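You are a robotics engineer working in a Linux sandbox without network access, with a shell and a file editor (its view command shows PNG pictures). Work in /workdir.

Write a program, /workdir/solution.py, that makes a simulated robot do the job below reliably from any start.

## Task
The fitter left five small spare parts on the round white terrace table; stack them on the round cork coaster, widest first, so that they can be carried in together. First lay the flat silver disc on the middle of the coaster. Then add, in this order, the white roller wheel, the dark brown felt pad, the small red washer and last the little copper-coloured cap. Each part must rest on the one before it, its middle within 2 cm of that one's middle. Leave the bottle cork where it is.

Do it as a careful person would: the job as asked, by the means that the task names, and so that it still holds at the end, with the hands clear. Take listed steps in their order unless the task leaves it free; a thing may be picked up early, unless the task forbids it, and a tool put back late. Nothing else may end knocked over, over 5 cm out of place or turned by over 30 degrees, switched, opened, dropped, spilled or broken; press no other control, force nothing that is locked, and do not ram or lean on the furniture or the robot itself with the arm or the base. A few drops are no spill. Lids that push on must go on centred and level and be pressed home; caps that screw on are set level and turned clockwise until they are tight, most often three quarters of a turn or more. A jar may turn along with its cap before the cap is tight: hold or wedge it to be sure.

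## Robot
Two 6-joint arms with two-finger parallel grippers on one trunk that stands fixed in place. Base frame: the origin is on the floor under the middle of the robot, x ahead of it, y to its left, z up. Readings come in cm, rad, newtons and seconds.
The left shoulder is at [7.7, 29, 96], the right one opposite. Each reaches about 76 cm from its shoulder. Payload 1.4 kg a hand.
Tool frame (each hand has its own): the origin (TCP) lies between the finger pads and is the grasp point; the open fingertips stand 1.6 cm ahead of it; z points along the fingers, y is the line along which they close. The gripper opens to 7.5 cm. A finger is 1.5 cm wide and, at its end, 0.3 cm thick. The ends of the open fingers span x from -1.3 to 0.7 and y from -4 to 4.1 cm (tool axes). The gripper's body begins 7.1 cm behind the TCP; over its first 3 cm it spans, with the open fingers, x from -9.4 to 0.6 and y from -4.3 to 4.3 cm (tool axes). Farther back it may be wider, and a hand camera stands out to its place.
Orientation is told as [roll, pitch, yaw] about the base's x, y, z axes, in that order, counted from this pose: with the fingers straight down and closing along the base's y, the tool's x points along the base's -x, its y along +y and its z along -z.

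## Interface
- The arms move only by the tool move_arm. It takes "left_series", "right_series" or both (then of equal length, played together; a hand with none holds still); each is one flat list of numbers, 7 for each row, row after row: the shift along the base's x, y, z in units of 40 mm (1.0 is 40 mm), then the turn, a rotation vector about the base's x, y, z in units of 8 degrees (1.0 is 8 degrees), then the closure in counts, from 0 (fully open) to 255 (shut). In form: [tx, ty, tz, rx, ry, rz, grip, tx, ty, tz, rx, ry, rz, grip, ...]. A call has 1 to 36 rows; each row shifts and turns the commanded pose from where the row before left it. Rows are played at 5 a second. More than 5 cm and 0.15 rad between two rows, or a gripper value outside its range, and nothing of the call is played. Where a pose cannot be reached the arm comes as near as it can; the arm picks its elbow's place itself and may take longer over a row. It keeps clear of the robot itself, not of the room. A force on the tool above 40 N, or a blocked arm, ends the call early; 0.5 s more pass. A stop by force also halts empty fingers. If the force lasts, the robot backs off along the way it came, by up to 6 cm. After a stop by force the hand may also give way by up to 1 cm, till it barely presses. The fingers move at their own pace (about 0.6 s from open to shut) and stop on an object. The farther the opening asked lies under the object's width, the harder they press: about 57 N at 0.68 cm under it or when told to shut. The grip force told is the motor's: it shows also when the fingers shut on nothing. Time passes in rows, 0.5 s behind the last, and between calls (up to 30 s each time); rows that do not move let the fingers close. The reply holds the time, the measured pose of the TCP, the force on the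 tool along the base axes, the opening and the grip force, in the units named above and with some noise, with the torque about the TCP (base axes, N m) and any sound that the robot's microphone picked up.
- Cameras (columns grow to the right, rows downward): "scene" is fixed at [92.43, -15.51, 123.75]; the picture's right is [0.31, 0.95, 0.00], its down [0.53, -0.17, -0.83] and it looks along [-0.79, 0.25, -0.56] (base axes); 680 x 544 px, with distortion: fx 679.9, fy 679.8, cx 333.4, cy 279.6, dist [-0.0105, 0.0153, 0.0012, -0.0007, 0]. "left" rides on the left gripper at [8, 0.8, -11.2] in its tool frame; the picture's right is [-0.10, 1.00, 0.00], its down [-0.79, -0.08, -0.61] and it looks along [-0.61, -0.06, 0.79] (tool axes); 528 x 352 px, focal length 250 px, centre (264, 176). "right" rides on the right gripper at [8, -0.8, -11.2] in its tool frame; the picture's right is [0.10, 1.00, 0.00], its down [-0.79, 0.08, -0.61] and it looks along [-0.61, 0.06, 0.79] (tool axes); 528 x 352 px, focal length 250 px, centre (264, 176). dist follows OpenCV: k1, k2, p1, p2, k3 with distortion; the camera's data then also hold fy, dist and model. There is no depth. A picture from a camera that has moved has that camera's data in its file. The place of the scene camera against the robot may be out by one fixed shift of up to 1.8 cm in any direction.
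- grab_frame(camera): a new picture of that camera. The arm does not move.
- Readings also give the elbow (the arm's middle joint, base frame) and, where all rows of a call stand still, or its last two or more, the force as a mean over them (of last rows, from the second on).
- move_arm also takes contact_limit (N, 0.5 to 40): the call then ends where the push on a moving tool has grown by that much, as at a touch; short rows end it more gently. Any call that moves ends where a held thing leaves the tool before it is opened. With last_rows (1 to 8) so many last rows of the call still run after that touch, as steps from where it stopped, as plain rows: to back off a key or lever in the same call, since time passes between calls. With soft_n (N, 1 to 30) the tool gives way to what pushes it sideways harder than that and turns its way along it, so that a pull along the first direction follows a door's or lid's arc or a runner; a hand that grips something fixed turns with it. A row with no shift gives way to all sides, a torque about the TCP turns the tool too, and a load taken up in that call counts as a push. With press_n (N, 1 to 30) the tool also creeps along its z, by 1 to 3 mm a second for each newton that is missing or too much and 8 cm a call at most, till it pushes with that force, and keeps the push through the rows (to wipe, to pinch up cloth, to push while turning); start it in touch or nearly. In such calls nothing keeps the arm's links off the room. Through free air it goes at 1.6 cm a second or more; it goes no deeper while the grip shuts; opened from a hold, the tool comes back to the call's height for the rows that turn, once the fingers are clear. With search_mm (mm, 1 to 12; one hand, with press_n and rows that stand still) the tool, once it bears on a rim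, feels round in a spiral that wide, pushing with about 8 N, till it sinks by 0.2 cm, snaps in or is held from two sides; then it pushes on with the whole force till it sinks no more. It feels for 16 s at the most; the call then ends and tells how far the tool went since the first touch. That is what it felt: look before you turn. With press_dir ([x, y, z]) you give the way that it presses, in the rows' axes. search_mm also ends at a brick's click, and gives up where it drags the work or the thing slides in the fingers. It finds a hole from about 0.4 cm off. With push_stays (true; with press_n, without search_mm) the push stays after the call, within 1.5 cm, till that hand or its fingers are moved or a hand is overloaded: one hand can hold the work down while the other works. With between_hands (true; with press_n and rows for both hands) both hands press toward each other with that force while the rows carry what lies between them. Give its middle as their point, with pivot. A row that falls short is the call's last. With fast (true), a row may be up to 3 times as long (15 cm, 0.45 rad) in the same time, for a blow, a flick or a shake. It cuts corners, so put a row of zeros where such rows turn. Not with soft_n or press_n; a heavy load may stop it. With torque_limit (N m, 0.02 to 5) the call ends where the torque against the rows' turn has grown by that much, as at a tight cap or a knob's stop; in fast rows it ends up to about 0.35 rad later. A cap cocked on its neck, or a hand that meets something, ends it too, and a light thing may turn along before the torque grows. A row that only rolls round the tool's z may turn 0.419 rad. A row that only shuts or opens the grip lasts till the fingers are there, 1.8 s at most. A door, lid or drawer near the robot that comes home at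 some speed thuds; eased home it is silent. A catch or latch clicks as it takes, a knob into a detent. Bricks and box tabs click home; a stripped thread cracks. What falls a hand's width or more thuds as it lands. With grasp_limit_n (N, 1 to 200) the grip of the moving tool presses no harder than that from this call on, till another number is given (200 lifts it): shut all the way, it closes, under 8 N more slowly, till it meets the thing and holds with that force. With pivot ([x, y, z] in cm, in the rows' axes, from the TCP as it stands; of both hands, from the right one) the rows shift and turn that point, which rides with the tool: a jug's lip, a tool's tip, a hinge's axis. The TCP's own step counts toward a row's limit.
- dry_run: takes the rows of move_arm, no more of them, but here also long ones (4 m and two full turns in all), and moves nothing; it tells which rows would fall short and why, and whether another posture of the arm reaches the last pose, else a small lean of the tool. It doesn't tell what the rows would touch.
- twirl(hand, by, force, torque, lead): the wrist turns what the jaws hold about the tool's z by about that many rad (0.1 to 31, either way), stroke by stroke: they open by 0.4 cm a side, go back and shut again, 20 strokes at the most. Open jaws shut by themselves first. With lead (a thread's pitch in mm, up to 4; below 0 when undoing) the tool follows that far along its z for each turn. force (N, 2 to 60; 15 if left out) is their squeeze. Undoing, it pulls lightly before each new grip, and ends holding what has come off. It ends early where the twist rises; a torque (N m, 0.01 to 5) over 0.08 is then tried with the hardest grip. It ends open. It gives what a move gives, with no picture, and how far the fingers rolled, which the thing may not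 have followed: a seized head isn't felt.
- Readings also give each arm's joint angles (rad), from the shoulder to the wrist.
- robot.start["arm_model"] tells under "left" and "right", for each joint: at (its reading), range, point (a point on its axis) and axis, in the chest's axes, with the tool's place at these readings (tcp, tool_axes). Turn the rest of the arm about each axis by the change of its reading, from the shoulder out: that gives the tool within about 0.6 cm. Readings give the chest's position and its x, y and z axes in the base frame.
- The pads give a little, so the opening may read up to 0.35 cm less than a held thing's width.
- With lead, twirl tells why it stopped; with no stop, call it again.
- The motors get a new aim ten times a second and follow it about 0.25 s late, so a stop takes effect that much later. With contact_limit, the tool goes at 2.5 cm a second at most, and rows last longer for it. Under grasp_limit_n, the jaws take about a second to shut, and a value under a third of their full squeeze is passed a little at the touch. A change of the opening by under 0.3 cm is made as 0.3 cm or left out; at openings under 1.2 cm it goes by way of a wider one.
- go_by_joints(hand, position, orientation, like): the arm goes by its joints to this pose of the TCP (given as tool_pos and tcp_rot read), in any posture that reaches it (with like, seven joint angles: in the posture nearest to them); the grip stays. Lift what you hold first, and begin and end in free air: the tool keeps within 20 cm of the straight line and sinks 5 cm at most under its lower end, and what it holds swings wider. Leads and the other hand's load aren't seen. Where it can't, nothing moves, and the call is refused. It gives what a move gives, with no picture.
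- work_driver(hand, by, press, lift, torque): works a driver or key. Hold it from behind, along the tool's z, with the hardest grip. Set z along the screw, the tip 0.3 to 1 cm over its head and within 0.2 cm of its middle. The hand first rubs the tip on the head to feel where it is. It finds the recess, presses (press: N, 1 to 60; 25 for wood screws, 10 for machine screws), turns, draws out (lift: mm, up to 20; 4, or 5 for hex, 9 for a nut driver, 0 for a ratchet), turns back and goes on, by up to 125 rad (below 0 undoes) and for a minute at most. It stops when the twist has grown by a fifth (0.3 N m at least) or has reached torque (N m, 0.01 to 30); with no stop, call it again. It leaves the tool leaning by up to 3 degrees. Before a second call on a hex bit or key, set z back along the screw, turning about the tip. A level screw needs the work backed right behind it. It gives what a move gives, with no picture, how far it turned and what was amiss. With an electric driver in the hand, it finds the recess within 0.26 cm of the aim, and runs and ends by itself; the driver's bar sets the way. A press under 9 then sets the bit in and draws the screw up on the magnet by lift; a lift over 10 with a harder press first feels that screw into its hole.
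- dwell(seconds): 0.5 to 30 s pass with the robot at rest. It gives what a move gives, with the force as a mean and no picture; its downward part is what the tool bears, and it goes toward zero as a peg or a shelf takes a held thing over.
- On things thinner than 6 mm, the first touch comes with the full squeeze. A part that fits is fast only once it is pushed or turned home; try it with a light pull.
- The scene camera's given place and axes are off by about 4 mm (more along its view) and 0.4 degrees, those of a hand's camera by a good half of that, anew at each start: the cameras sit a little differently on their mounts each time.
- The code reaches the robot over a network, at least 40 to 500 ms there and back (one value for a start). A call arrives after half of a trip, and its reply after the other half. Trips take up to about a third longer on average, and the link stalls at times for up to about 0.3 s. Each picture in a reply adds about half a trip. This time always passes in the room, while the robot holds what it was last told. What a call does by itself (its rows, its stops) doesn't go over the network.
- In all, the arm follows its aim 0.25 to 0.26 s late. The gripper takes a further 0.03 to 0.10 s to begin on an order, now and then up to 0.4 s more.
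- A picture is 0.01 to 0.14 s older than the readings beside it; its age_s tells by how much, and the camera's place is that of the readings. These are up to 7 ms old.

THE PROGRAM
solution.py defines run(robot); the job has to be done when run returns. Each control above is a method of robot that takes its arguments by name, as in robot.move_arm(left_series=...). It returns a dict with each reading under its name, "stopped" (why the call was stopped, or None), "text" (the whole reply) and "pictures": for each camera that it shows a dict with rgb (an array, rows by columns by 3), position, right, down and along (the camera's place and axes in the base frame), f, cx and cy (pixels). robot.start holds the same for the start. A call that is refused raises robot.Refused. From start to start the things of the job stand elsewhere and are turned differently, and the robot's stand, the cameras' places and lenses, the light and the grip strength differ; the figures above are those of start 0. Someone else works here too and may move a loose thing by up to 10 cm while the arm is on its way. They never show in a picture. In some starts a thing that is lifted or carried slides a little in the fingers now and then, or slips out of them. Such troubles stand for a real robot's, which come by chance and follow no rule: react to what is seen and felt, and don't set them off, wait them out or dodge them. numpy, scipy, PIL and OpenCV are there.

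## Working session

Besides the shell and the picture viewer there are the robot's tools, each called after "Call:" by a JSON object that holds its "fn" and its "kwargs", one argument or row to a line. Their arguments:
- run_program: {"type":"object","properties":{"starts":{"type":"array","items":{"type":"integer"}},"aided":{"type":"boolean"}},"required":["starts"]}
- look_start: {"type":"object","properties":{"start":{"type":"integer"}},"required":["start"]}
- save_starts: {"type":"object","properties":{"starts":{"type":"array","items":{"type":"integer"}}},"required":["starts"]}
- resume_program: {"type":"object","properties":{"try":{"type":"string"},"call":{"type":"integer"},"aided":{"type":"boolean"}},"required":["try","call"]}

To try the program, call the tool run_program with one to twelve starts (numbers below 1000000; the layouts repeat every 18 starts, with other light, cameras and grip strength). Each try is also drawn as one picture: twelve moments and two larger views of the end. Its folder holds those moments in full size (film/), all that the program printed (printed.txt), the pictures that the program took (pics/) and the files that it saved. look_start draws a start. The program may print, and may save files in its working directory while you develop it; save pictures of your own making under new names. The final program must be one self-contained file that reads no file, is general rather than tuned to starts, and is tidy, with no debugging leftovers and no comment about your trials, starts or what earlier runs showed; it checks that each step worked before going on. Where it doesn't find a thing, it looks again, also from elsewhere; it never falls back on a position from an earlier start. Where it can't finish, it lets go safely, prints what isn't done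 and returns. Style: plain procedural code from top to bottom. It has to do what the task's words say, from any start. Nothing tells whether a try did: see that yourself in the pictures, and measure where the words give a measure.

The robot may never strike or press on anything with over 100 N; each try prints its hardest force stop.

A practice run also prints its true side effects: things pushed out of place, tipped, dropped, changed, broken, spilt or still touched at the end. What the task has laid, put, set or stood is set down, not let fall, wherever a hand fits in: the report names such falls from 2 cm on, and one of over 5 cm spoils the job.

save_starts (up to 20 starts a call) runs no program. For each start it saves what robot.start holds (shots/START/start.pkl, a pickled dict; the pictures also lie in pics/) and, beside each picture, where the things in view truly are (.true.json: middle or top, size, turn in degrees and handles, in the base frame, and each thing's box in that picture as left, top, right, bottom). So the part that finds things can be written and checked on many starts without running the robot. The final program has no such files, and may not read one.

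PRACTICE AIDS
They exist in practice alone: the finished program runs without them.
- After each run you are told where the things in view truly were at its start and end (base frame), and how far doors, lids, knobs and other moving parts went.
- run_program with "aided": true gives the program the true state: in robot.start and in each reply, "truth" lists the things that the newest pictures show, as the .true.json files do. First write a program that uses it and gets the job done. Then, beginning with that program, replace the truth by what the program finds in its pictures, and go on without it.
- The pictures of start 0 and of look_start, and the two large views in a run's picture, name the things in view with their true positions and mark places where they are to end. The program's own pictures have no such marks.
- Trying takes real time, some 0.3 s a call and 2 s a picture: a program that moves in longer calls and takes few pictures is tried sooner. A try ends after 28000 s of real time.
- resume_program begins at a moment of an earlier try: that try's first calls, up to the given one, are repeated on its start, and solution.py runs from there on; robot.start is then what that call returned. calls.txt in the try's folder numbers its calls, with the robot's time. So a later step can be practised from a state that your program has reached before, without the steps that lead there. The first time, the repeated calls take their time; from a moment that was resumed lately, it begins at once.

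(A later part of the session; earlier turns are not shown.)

View /workdir/pics/m0.png

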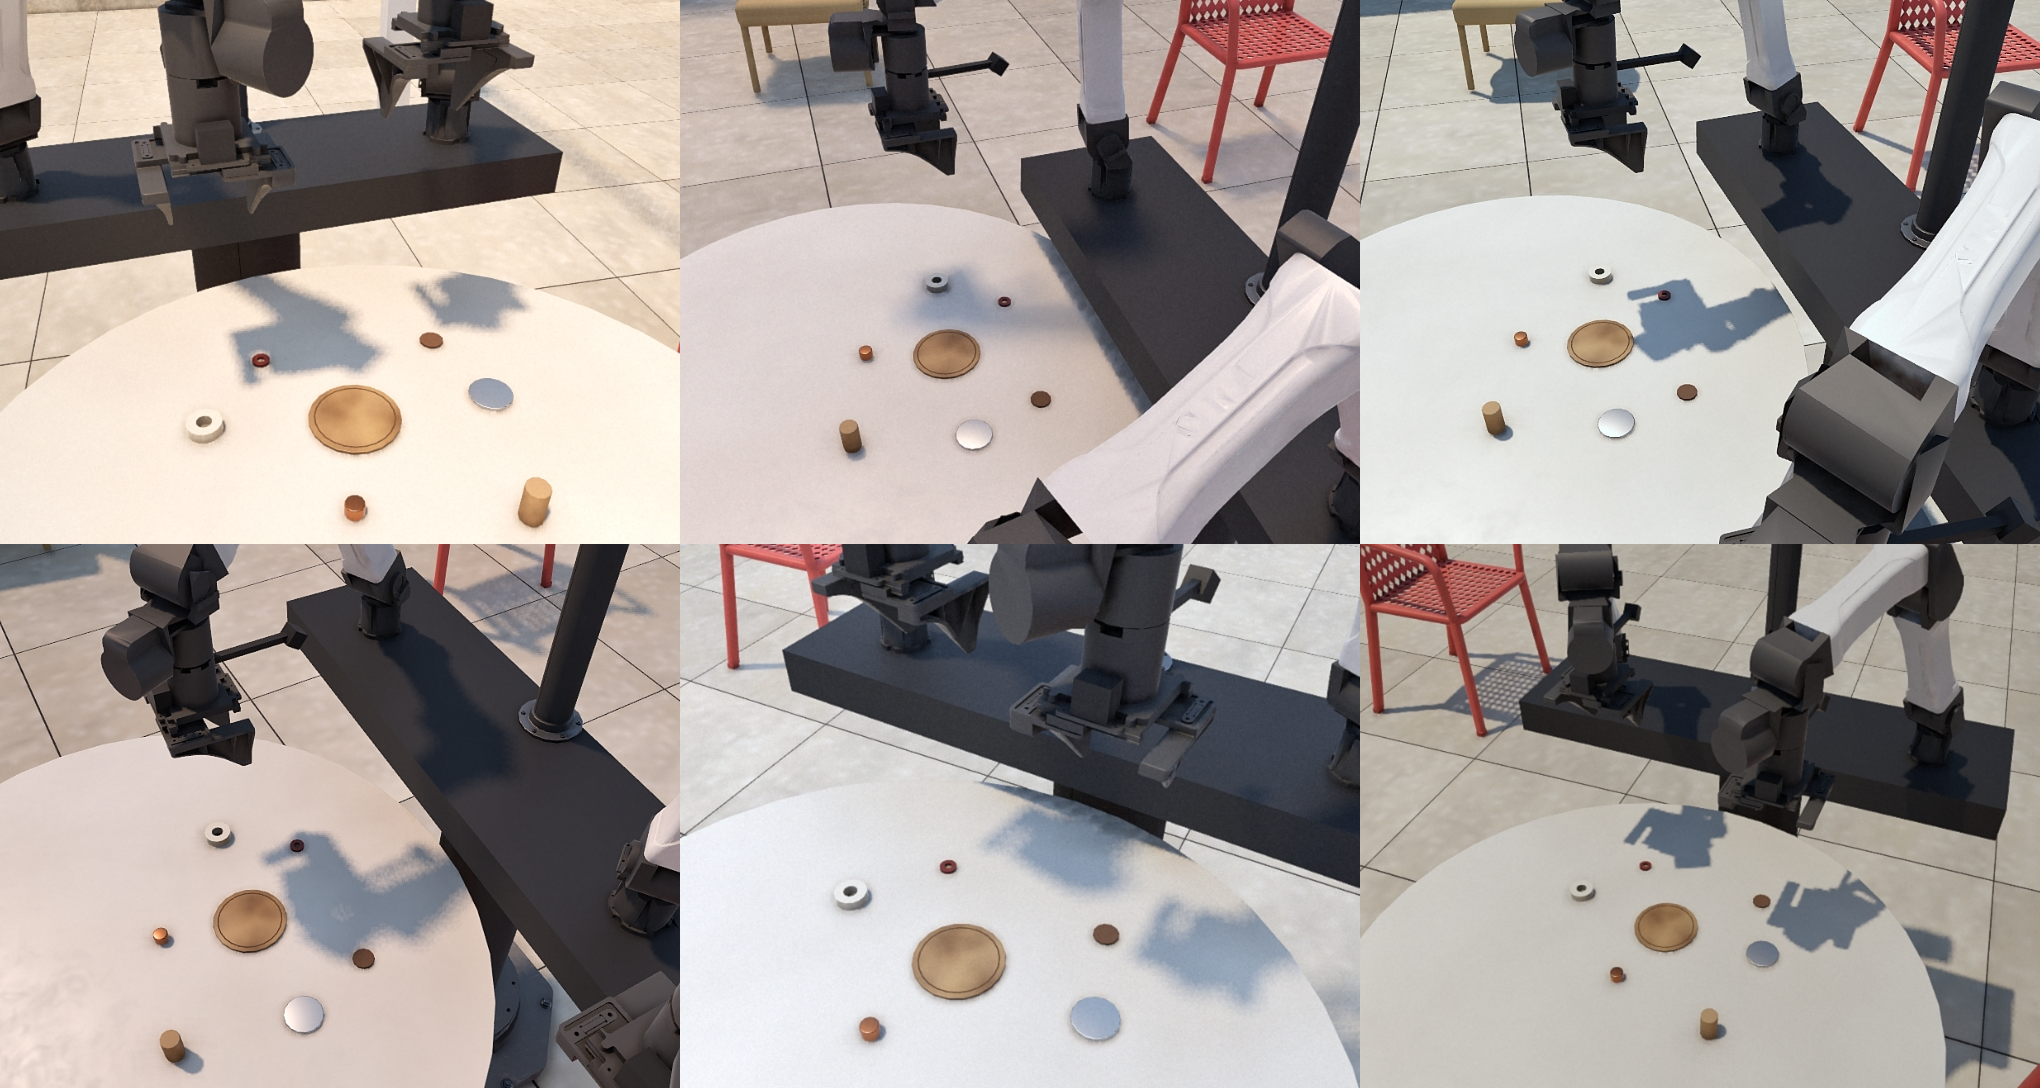

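View /workdir/pics/m1.png

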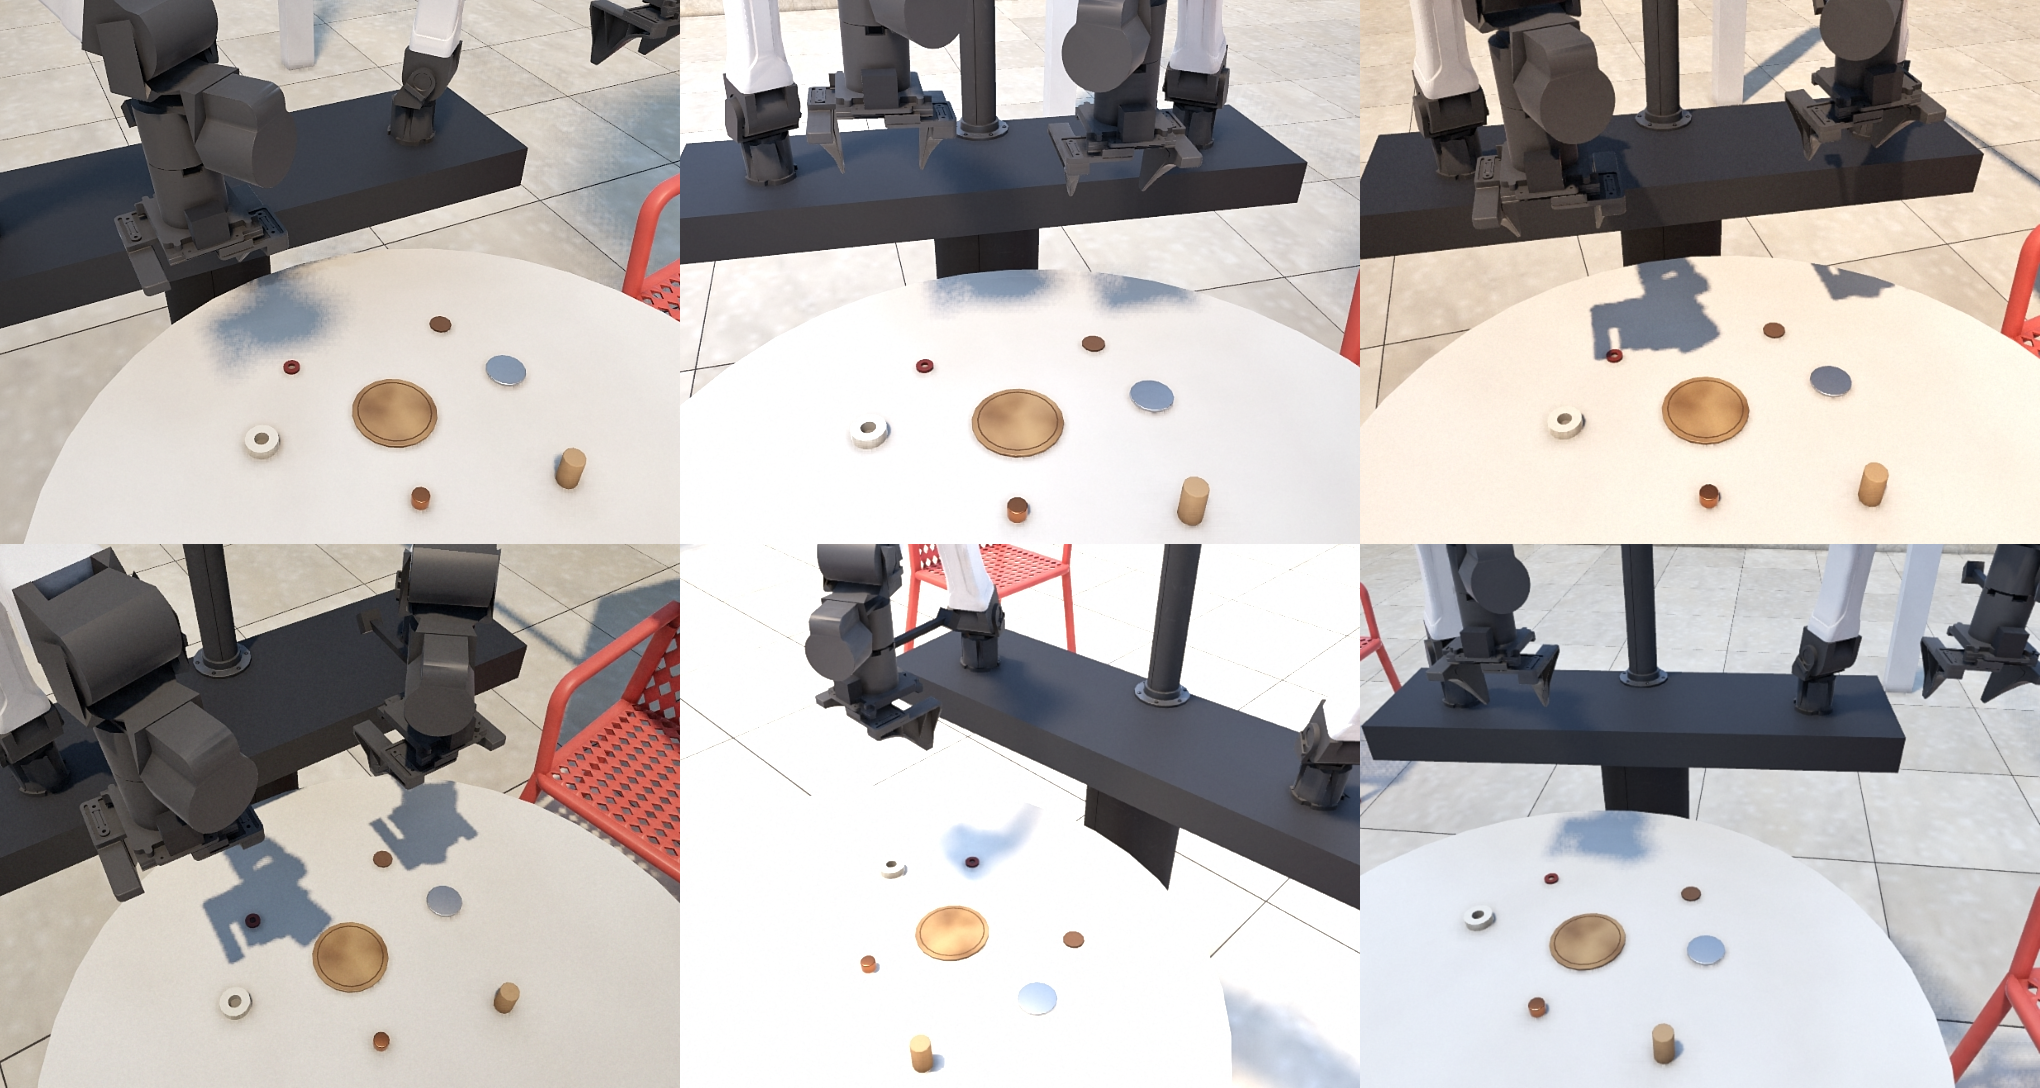

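View /workdir/pics/m2.png

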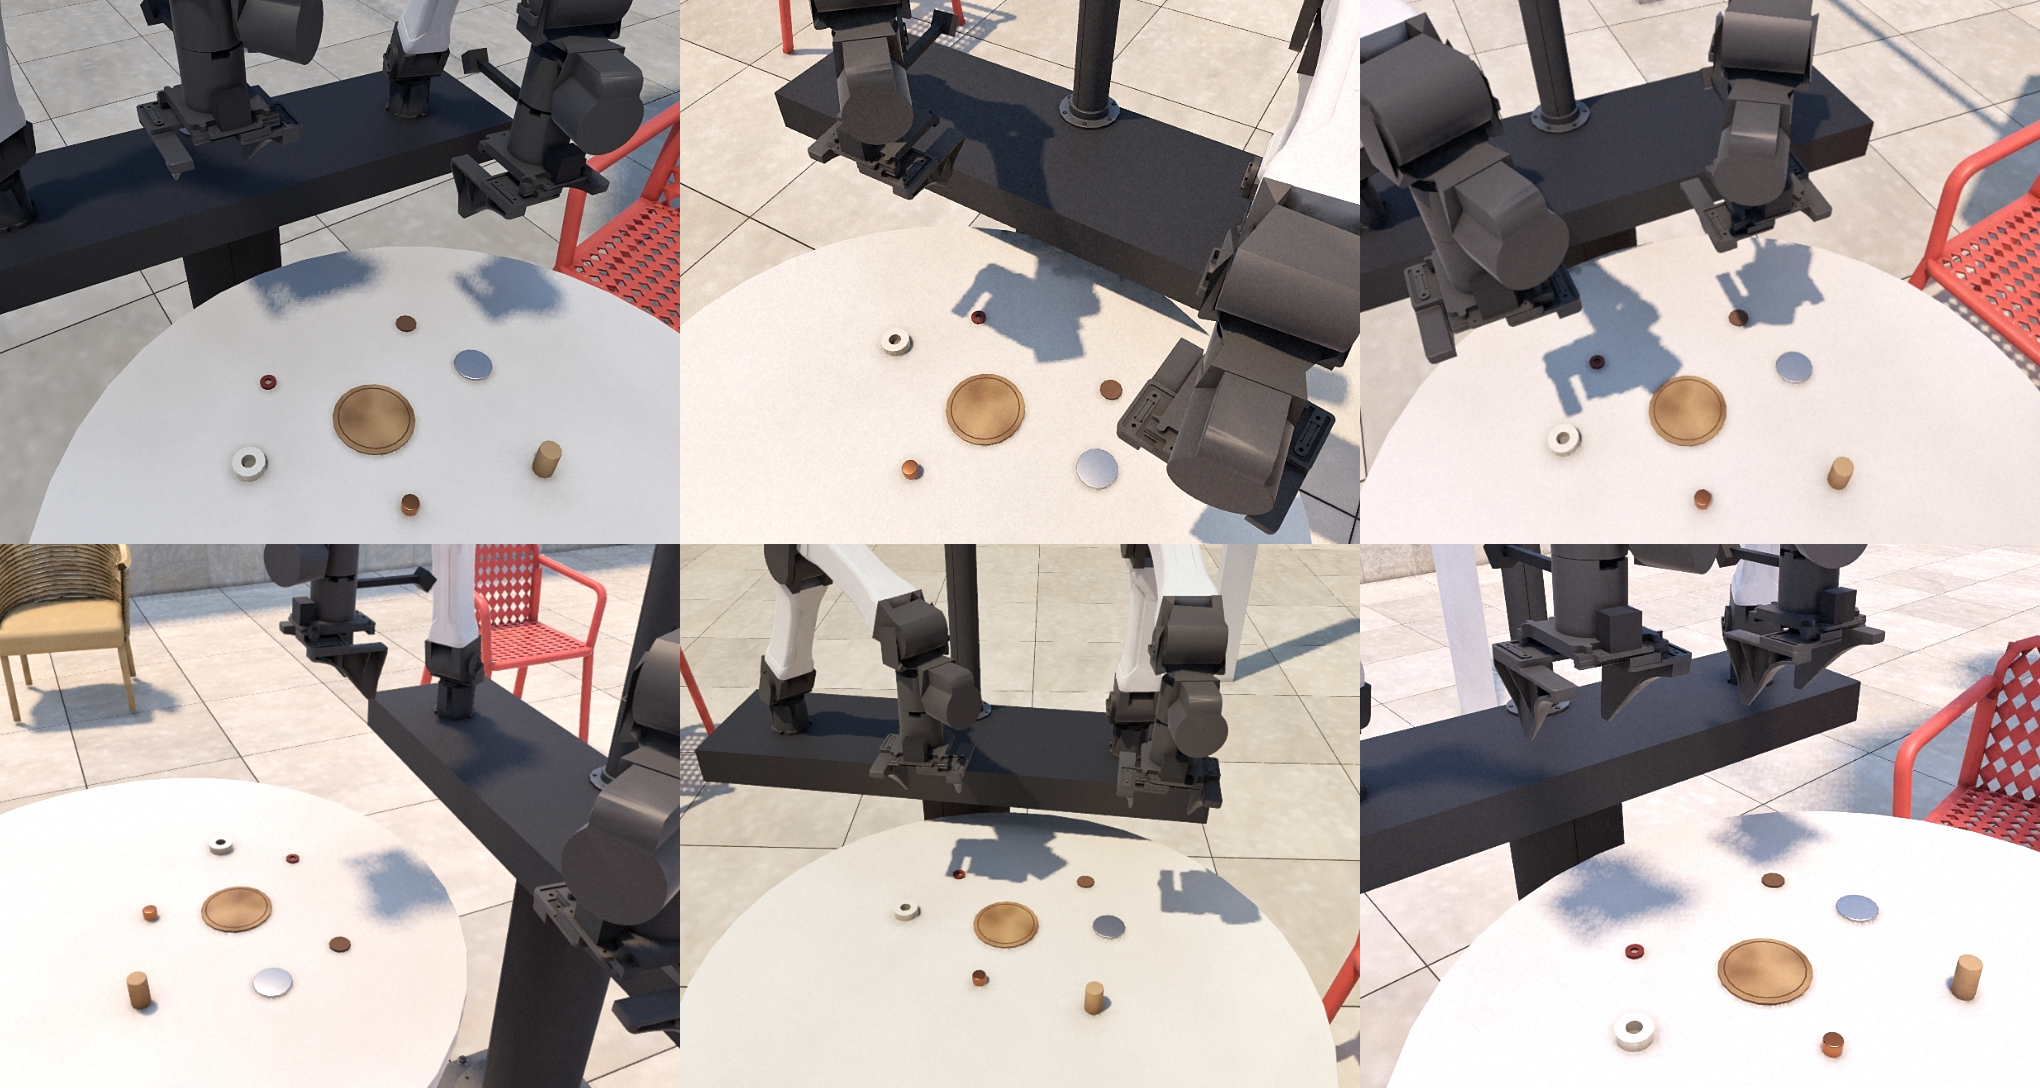

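```bash
cd /workdir; python3 -c "
import pickle,json,numpy as np,cv2
for c in ['left','right']:
    ims=[]
    for i in range(18):
        s=pickle.load(open(f'shots/{i}/start.pkl','rb'))
        ims.append(s['pictures'][c]['rgb'][:,:,::-1])
    cv2.imwrite(f'pics/m{c}.png',np.vstack([np.hstack(ims[r*4:r*4+4]) for r in range(4)]))
"
```

```text
(no output)
```

View /workdir/pics/mright.png

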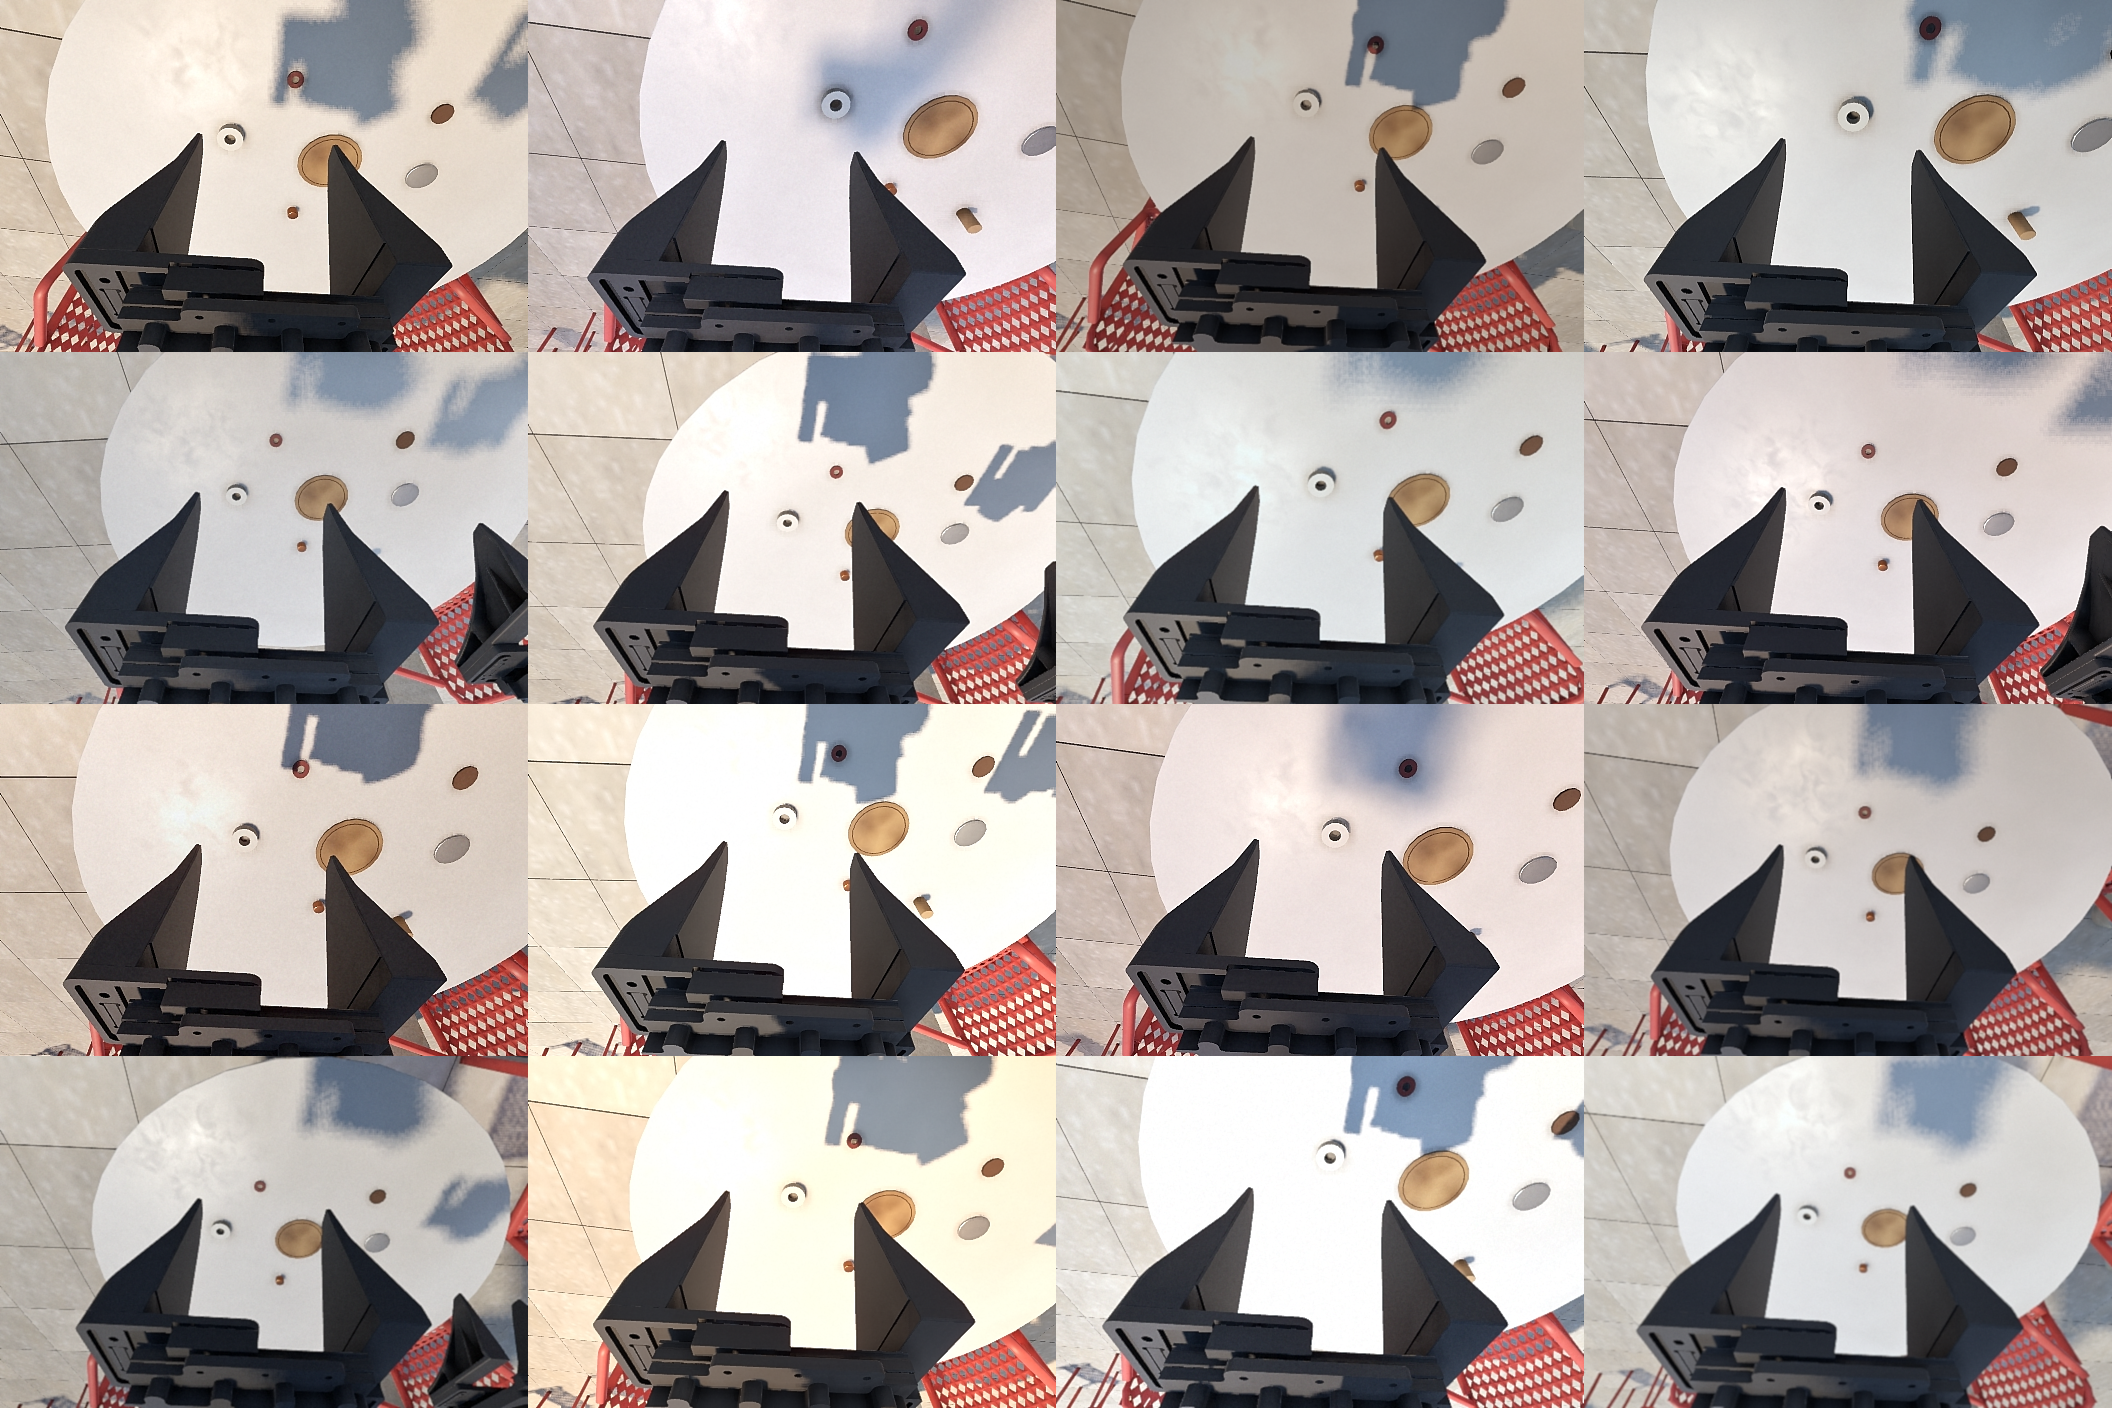

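```bash
cd /workdir; cat > solution.py <<'EOF'
import numpy as np, pickle, time
def run(robot):
    log=[]
    def mv(rows,**k):
        t=time.time()
        r=robot.move_arm(right_series=[float(x) for row in rows for x in row],**k)
        print(rows[0],len(rows),k,'->',r['time'],r['right_tool_pos'],r['right_tcp_rot'],r['right_ft_force'],r['right_gripper_width'],r['stopped'],list(r['pictures']),round(time.time()-t,2))
        log.append(r)
        return r
    print(dir(robot))
    r=mv([[0,0,0,0,0,0,0]]); print(r['text']); print(r.keys())
    mv([[0,0,0,0,0,0,0]]*3)
    mv([[0.5,0,0,0,0,0,0]]*4)
    mv([[0,0,0,0,0,0,0]]*3)
    mv([[0,0,-0.5,0,0,0,0]]*4)
    mv([[0,0,0,0,0,0,0]]*3)
    for i in range(4): mv([[0,0,-0.05,0,0,0,0]])
    for i in range(6): mv([[0,0,0.05,0,0,0,0]])
    for i in range(6): mv([[0,0.05,0,0,0,0,0]])
    for i in range(6): mv([[-0.05,0,0,0,0,0,0]])
    r=robot.dwell(seconds=1); print(r['text'])
    r=robot.grab_frame(camera='right'); print(r['text'], r.keys())
    r=robot.dry_run(right_series=[5,0,0,0,0,0,0]); print(r['text'], r.keys())
    p=r0=log[-1]
    r=robot.go_by_joints(hand='right',position=[40,-15,88],orientation=[0,-0.3,0.4]); print(r['text'])
    mv([[0,0,0,0,0,0,0]])
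    mv([[0,0,0,0,0,0,128]])
    mv([[0,0,0,0,0,0,255]])
    pickle.dump(log,open('log.pkl','wb'))
EOF
```

```text
(no output)
```

Call:
{"fn": "run_program", "kwargs": {
  "starts": [0],
  "aided": true
}}

```text
start 0: the program ran to its end; ended at 37 s after 35 calls; force stops 0; side effects: none; picture: runs/002_start0/film.png
truly, at the start (base frame, cm): shower screen middle [46.2, 16.9, 73.9], turned 175.0 degrees; cork coaster middle [45.0, 1.9, 73.9], turned 175.0 degrees; door roller middle [41.9, -12.9, 74.3], turned 175.0 degrees; felt pad middle [36.0, 14.7, 73.9], turned 175.0 degrees; tap washer middle [33.4, -5.2, 73.9], turned 175.0 degrees; pipe cap middle [55.8, -1.9, 74.4], turned 175.0 degrees; far terrace table middle [58.0, 0.9, 36.6], turned 175.0 degrees; cork middle [61.0, 12.7, 75.7], turned 175.0 degrees
truly, at the end (base frame, cm): shower screen middle [46.2, 16.9, 73.9], turned 175.0 degrees; cork coaster middle [45.0, 1.9, 73.9], turned 175.0 degrees; door roller middle [41.9, -12.9, 74.3], turned 175.0 degrees; felt pad middle [36.0, 14.7, 73.9], turned 175.0 degrees; tap washer middle [33.4, -5.2, 73.9], turned 175.0 degrees; pipe cap middle [55.8, -1.9, 74.4], turned 175.0 degrees; far terrace table middle [58.0, 0.9, 36.6], turned 175.0 degrees; cork middle [61.0, 12.7, 75.7], turned 175.0 degrees
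 0.003] [3.5, 1.1, -0.7] 7.5 None [] 4.54
[-0.05, 0, 0, 0, 0, 0, 0] 1 {} -> 28.8 [39.12, -7.72, 85.8] [-0.001, 0.012, 0.005] [5.2, 3.2, -0.2] 7.5 None [] 3.58
[-0.05, 0, 0, 0, 0, 0, 0] 1 {} -> 29.7 [38.89, -7.74, 85.77] [-0.001, 0.014, 0.005] [6.3, 2.7, -0.8] 7.5 None [] 3.77
time: 31.5
left_tool_pos: [30.45, 13.55, 101.33]
left_tcp_rot: [-0.007, 0.003, 0.0]
left_ft_force: [0.3, 0.3, 0.4]
left_mean force: [0.13, 0.11, 0.13]
left_wrist_torque: [0.01, -0.01, 0.01]
left_gripper_width: 7.5
left_gripper_force: 0.1
left_joint angles: [0.515, 0.239, 0.0, 1.426, 1.475, 1.564, 0.513]
left_elbow: [13.21, 25.9, 121.7]
right_tool_pos: [38.88, -7.74, 85.77]
right_tcp_rot: [-0.001, 0.014, 0.005]
right_ft_force: [5.5, 2.2, 0.2]
right_mean force: [5.0, 2.25, -0.27]
right_wrist_torque: [-0.01, 0.02, 0.06]
right_gripper_width: 7.5
right_gripper_force: 0.0
right_joint angles: [0.538, 0.714, 0.0, 1.347, 1.094, 1.566, 0.532]
right_elbow: [22.61, -20.1, 115.99]
chest position: [0.0, 0.0, 95.99]
chest axes: [[1.0, 0.0, 0.0], [0.0, 1.0, 0.0], [0.0, 0.0, 1.0]]
taken dict_keys(['stopped', 'text', 'taken', 'truth', 'pictures'])
right hand would fall short: row 1 (row 1: joint 4 at its end (1 is at the shoulder); short by 10.9 cm and 0.0 rad; no clear posture reaches the last pose from here; it does with the tool turned by [0.367, -0.367, 0.0] rad about the base axes) dict_keys(['stopped', 'text', 'right hand would fall short', 'truth', 'pictures'])
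time: 33.5
left_tool_pos: [30.45, 13.53, 101.33]
left_tcp_rot: [-0.007, 0.003, -0.002]
left_ft_force: [-0.5, 0.7, -1.1]
left_wrist_torque: [0.0, -0.02, 0.01]
left_gripper_width: 7.5
left_gripper_force: 0.0
left_joint angles: [0.515, 0.239, 0.0, 1.426, 1.475, 1.564, 0.513]
left_elbow: [13.21, 25.9, 121.7]
right_tool_pos: [40.13, -14.97, 87.75]
right_tcp_rot: [0.0, -0.294, 0.395]
right_ft_force: [5.4, 3.8, 0.2]
right_wrist_torque: [-0.02, 0.02, -0.07]
right_gripper_width: 7.5
right_gripper_force: 0.1
right_joint angles: [0.415, 0.344, 0.0, 1.824, 0.679, 1.576, 0.019]
right_elbow: [16.01, -25.59, 120.89]
chest position: [0.0, 0.0, 95.99]
chest axes: [[1.0, 0.0, 0.0], [0.0, 1.0, 0.0], [0.0, 0.0, 1.0]]
[0, 0, 0, 0, 0, 0, 0] 1 {} -> 34.5 [40.12, -14.96, 87.74] [0.0, -0.294, 0.396] [3.0, 2.4, -0.3] 7.5 None [] 3.53
[0, 0, 0, 0, 0, 0, 128] 1 {} -> 35.6 [40.11, -14.96, 87.74] [0.002, -0.294, 0.396] [2.8, 2.5, 0.0] 3.7 None [] 4.44
[0, 0, 0, 0, 0, 0, 255] 1 {} -> 36.8 [40.08, -14.96, 87.77] [-0.002, -0.293, 0.398] [3.5, 1.1, -0.7] 0.0 None [] 4.38
```

```bash
cd /workdir; ls -R runs/002_start0 | head -40; cat runs/002_start0/printed.txt | head -80; cat runs/002_start0/calls.txt | head
```

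```text
runs/002_start0:
calls.txt
film
film.png
log.pkl
pics
printed.txt
solution.py

runs/002_start0/film:
00_0s.png
01_5s.png
02_5s.png
03_11s.png
04_17s.png
05_17s.png
06_23s.png
07_23s.png
08_29s.png
09_34s.png
10_34s.png
11_37s.png

runs/002_start0/pics:
000_left.json
000_left.png
000_right.json
000_right.png
000_scene.json
000_scene.png
035_right.json
035_right.png
['Refused', '__class__', '__copy__', '__deepcopy__', '__delattr__', '__dict__', '__dir__', '__doc__', '__eq__', '__firstlineno__', '__format__', '__ge__', '__getattr__', '__getattribute__', '__getstate__', '__gt__', '__hash__', '__init__', '__init_subclass__', '__le__', '__lt__', '__module__', '__ne__', '__new__', '__reduce__', '__reduce_ex__', '__repr__', '__setattr__', '__sizeof__', '__static_attributes__', '__str__', '__subclasshook__', '__weakref__', '_answer', '_n', 'start']
[0, 0, 0, 0, 0, 0, 0] 1 {} -> 0.9 [32.06, -8.79, 93.81] [0.007, 0.002, 0.003] [-0.3, 0.0, -0.3] 7.5 None [] 3.84
time: 0.9
left_tool_pos: [30.45, 13.55, 101.33]
left_tcp_rot: [-0.007, 0.003, 0.0]
left_ft_force: [0.0, 0.5, 0.4]
left_mean force: [0.12, 0.17, 0.09]
left_wrist_torque: [-0.02, -0.05, -0.03]
left_gripper_width: 7.5
left_gripper_force: 0.1
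left_joint angles: [0.515, 0.239, 0.0, 1.426, 1.475, 1.564, 0.513]
left_elbow: [13.21, 25.9, 121.7]
right_tool_pos: [32.06, -8.79, 93.81]
right_tcp_rot: [0.007, 0.002, 0.003]
right_ft_force: [-0.3, 0.0, -0.3]
right_mean force: [-0.09, 0.12, -0.09]
right_wrist_torque: [-0.03, -0.02, 0.01]
right_gripper_width: 7.5
right_gripper_force: 0.1
right_joint angles: [0.606, 0.387, 0.0, 1.527, 1.225, 1.566, 0.602]
right_elbow: [15.8, -23.18, 120.43]
right joints allow a turn about the tool's z of: [1.396, -2.793]
chest position: [0.0, 0.0, 95.99]
chest axes: [[1.0, 0.0, 0.0], [0.0, 1.0, 0.0], [0.0, 0.0, 1.0]]
dict_keys(['stopped', 'text', 'time', 'left_tool_pos', 'left_tcp_rot', 'left_ft_force', 'left_mean force', 'left_wrist_torque', 'left_gripper_width', 'left_gripper_force', 'left_joint angles', 'left_elbow', 'right_tool_pos', 'right_tcp_rot', 'right_ft_force', 'right_mean force', 'right_wrist_torque', 'right_gripper_width', 'right_gripper_force', 'right_joint angles', 'right_elbow', "right joints allow a turn about the tool's z of", 'chest position', 'chest axes', 'truth', 'pictures'])
[0, 0, 0, 0, 0, 0, 0] 3 {} -> 2.2 [32.06, -8.79, 93.81] [0.007, 0.002, 0.003] [0.6, 0.1, 0.1] 7.5 None [] 4.68
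[0.5, 0, 0, 0, 0, 0, 0] 4 {} -> 3.9 [39.96, -8.75, 94.1] [0.009, -0.005, 0.002] [-8.2, -3.6, -3.6] 7.5 None [] 6.42
[0, 0, 0, 0, 0, 0, 0] 3 {} -> 5.2 [39.98, -8.75, 94.11] [0.009, -0.005, 0.002] [-6.2, -3.5, -1.5] 7.5 None [] 6.27
[0, 0, -0.5, 0, 0, 0, 0] 4 {} -> 6.8 [40.32, -8.54, 86.49] [0.012, -0.012, 0.002] [1.7, 1.7, 2.6] 7.5 None [] 6.71
[0, 0, 0, 0, 0, 0, 0] 3 {} -> 8.2 [40.31, -8.54, 86.49] [0.012, -0.012, 0.002] [0.3, 2.0, 2.5] 7.5 None [] 5.02
[0, 0, -0.05, 0, 0, 0, 0] 1 {} -> 9.2 [40.25, -8.59, 86.31] [0.011, -0.01, 0.002] [0.0, 0.3, 2.2] 7.5 None [] 3.53
[0, 0, -0.05, 0, 0, 0, 0] 1 {} -> 10.2 [40.22, -8.57, 86.11] [0.011, -0.01, 0.002] [-0.5, -0.5, 1.5] 7.5 None [] 3.64
[0, 0, -0.05, 0, 0, 0, 0] 1 {} -> 11.1 [40.14, -8.62, 85.88] [0.011, -0.01, 0.002] [-1.2, 0.4, 1.3] 7.5 None [] 4.04
[0, 0, -0.05, 0, 0, 0, 0] 1 {} -> 12.1 [40.17, -8.61, 85.65] [0.009, -0.007, 0.002] [-1.9, -0.5, 2.1] 7.5 None [] 3.78
[0, 0, 0.05, 0, 0, 0, 0] 1 {} -> 13.1 [40.17, -8.63, 85.66] [0.009, -0.007, 0.002] [-0.9, -0.8, 1.4] 7.5 None [] 3.4
[0, 0, 0.05, 0, 0, 0, 0] 1 {} -> 14.1 [40.16, -8.62, 85.68] [0.009, -0.007, 0.002] [0.1, 0.5, 0.7] 7.5 None [] 3.49
[0, 0, 0.05, 0, 0, 0, 0] 1 {} -> 15.0 [40.04, -8.71, 85.69] [0.007, -0.003, 0.002] [-2.3, 0.2, -0.6] 7.5 None [] 3.48
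[0, 0, 0.05, 0, 0, 0, 0] 1 {} -> 16.0 [39.89, -8.77, 85.71] [0.003, 0.003, 0.002] [-2.5, -1.1, -0.9] 7.5 None [] 3.42
[0, 0, 0.05, 0, 0, 0, 0] 1 {} -> 17.0 [39.88, -8.8, 85.79] [0.002, 0.005, 0.002] [-3.8, -0.8, -1.0] 7.5 None [] 3.5
[0, 0, 0.05, 0, 0, 0, 0] 1 {} -> 18.0 [39.8, -8.81, 85.89] [0.0, 0.009, 0.002] [-3.8, -1.7, -1.4] 7.5 None [] 3.53
[0, 0.05, 0, 0, 0, 0, 0] 1 {} -> 18.9 [39.85, -8.66, 86.0] [0.002, 0.005, 0.003] [-1.8, -1.2, -1.7] 7.5 None [] 3.26
[0, 0.05, 0, 0, 0, 0, 0] 1 {} -> 19.9 [39.97, -8.52, 86.22] [0.005, 0.0, 0.005] [-4.2, -2.5, -0.4] 7.5 None [] 3.93
[0, 0.05, 0, 0, 0, 0, 0] 1 {} -> 20.9 [40.09, -8.34, 86.39] [0.007, -0.003, 0.005] [-7.5, -4.9, -0.6] 7.5 None [] 4.6
[0, 0.05, 0, 0, 0, 0, 0] 1 {} -> 21.9 [40.15, -8.18, 86.43] [0.009, -0.005, 0.005] [-3.8, -3.5, 0.3] 7.5 None [] 4.18
[0, 0.05, 0, 0, 0, 0, 0] 1 {} -> 22.9 [40.15, -8.02, 86.38] [0.009, -0.005, 0.005] [-8.7, -5.9, -0.8] 7.5 None [] 3.12
[0, 0.05, 0, 0, 0, 0, 0] 1 {} -> 23.8 [40.17, -7.76, 86.46] [0.011, -0.007, 0.006] [-1.7, -1.8, 0.8] 7.5 None [] 4.41
[-0.05, 0, 0, 0, 0, 0, 0] 1 {} -> 24.8 [40.12, -7.77, 86.48] [0.009, -0.005, 0.005] [-3.3, -2.4, -0.5] 7.5 None [] 3.64
[-0.05, 0, 0, 0, 0, 0, 0] 1 {} -> 25.8 [40.08, -7.66, 86.47] [0.009, -0.007, 0.005] [3.9, 0.1, 0.9] 7.5 None [] 3.77
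[-0.05, 0, 0, 0, 0, 0, 0] 1 {} -> 26.8 [39.6, -7.76, 86.1] [0.002, 0.007, 0.005] [3.5, 1.8, 0.8] 7.5 None [] 4.44
[-0.05, 0, 0, 0, 0, 0, 0] 1 {} -> 27.8 [39.38, -7.71, 85.91] [0.0, 0.01, 0.003] [3.5, 1.1, -0.7] 7.5 None [] 4.54
[-0.05, 0, 0, 0, 0, 0, 0] 1 {} -> 28.8 [39.12, -7.72, 85.8] [-0.001, 0.012, 0.005] [5.2, 3.2, -0.2] 7.5 None [] 3.58
[-0.05, 0, 0, 0, 0, 0, 0] 1 {} -> 29.7 [38.89, -7.74, 85.77] [-0.001, 0.014, 0.005] [6.3, 2.7, -0.8] 7.5 None [] 3.77
time: 31.5
left_tool_pos: [30.45, 13.55, 101.33]
left_tcp_rot: [-0.007, 0.003, 0.0]
left_ft_force: [0.3, 0.3, 0.4]
left_mean force: [0.13, 0.11, 0.13]
left_wrist_torque: [0.01, -0.01, 0.01]
left_gripper_width: 7.5
left_gripper_force: 0.1
left_joint angles: [0.515, 0.239, 0.0, 1.426, 1.475, 1.564, 0.513]
left_elbow: [13.21, 25.9, 121.7]
right_tool_pos: [38.88, -7.74, 85.77]
right_tcp_rot: [-0.001, 0.014, 0.005]
right_ft_force: [5.5, 2.2, 0.2]
right_mean force: [5.0, 2.25, -0.27]
right_wrist_torque: [-0.01, 0.02, 0.06]
right_gripper_width: 7.5
right_gripper_force: 0.0
right_joint angles: [0.538, 0.714, 0.0, 1.347, 1.094, 1.566, 0.532]
right_elbow: [22.61, -20.1, 115.99]
chest position: [0.0, 0.0, 95.99]
chest axes: [[1.0, 0.0, 0.0], [0.0, 1.0, 0.0], [0.0, 0.0, 1.0]]
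taken dict_keys(['stopped', 'text', 'taken', 'truth', 'pictures'])
right hand would fall short: row 1 (row 1: joint 4 at its end (1 is at the shoulder); short by 10.9 cm and 0.0 rad; no clear posture reaches the last pose from here; it does with the tool turned by [0.367, -0.367, 0.0] rad about the base axes) dict_keys(['stopped', 'text', 'right hand would fall short', 'truth', 'pictures'])
time: 33.5
left_tool_pos: [30.45, 13.53, 101.33]
left_tcp_rot: [-0.007, 0.003, -0.002]
left_ft_force: [-0.5, 0.7, -1.1]
left_wrist_torque: [0.0, -0.02, 0.01]
1 0.9 s move_arm
2 2.2 s move_arm
3 3.9 s move_arm
4 5.2 s move_arm
5 6.8 s move_arm
6 8.2 s move_arm
7 9.2 s move_arm
8 10.2 s move_arm
9 11.1 s move_arm
10 12.1 s move_arm
```

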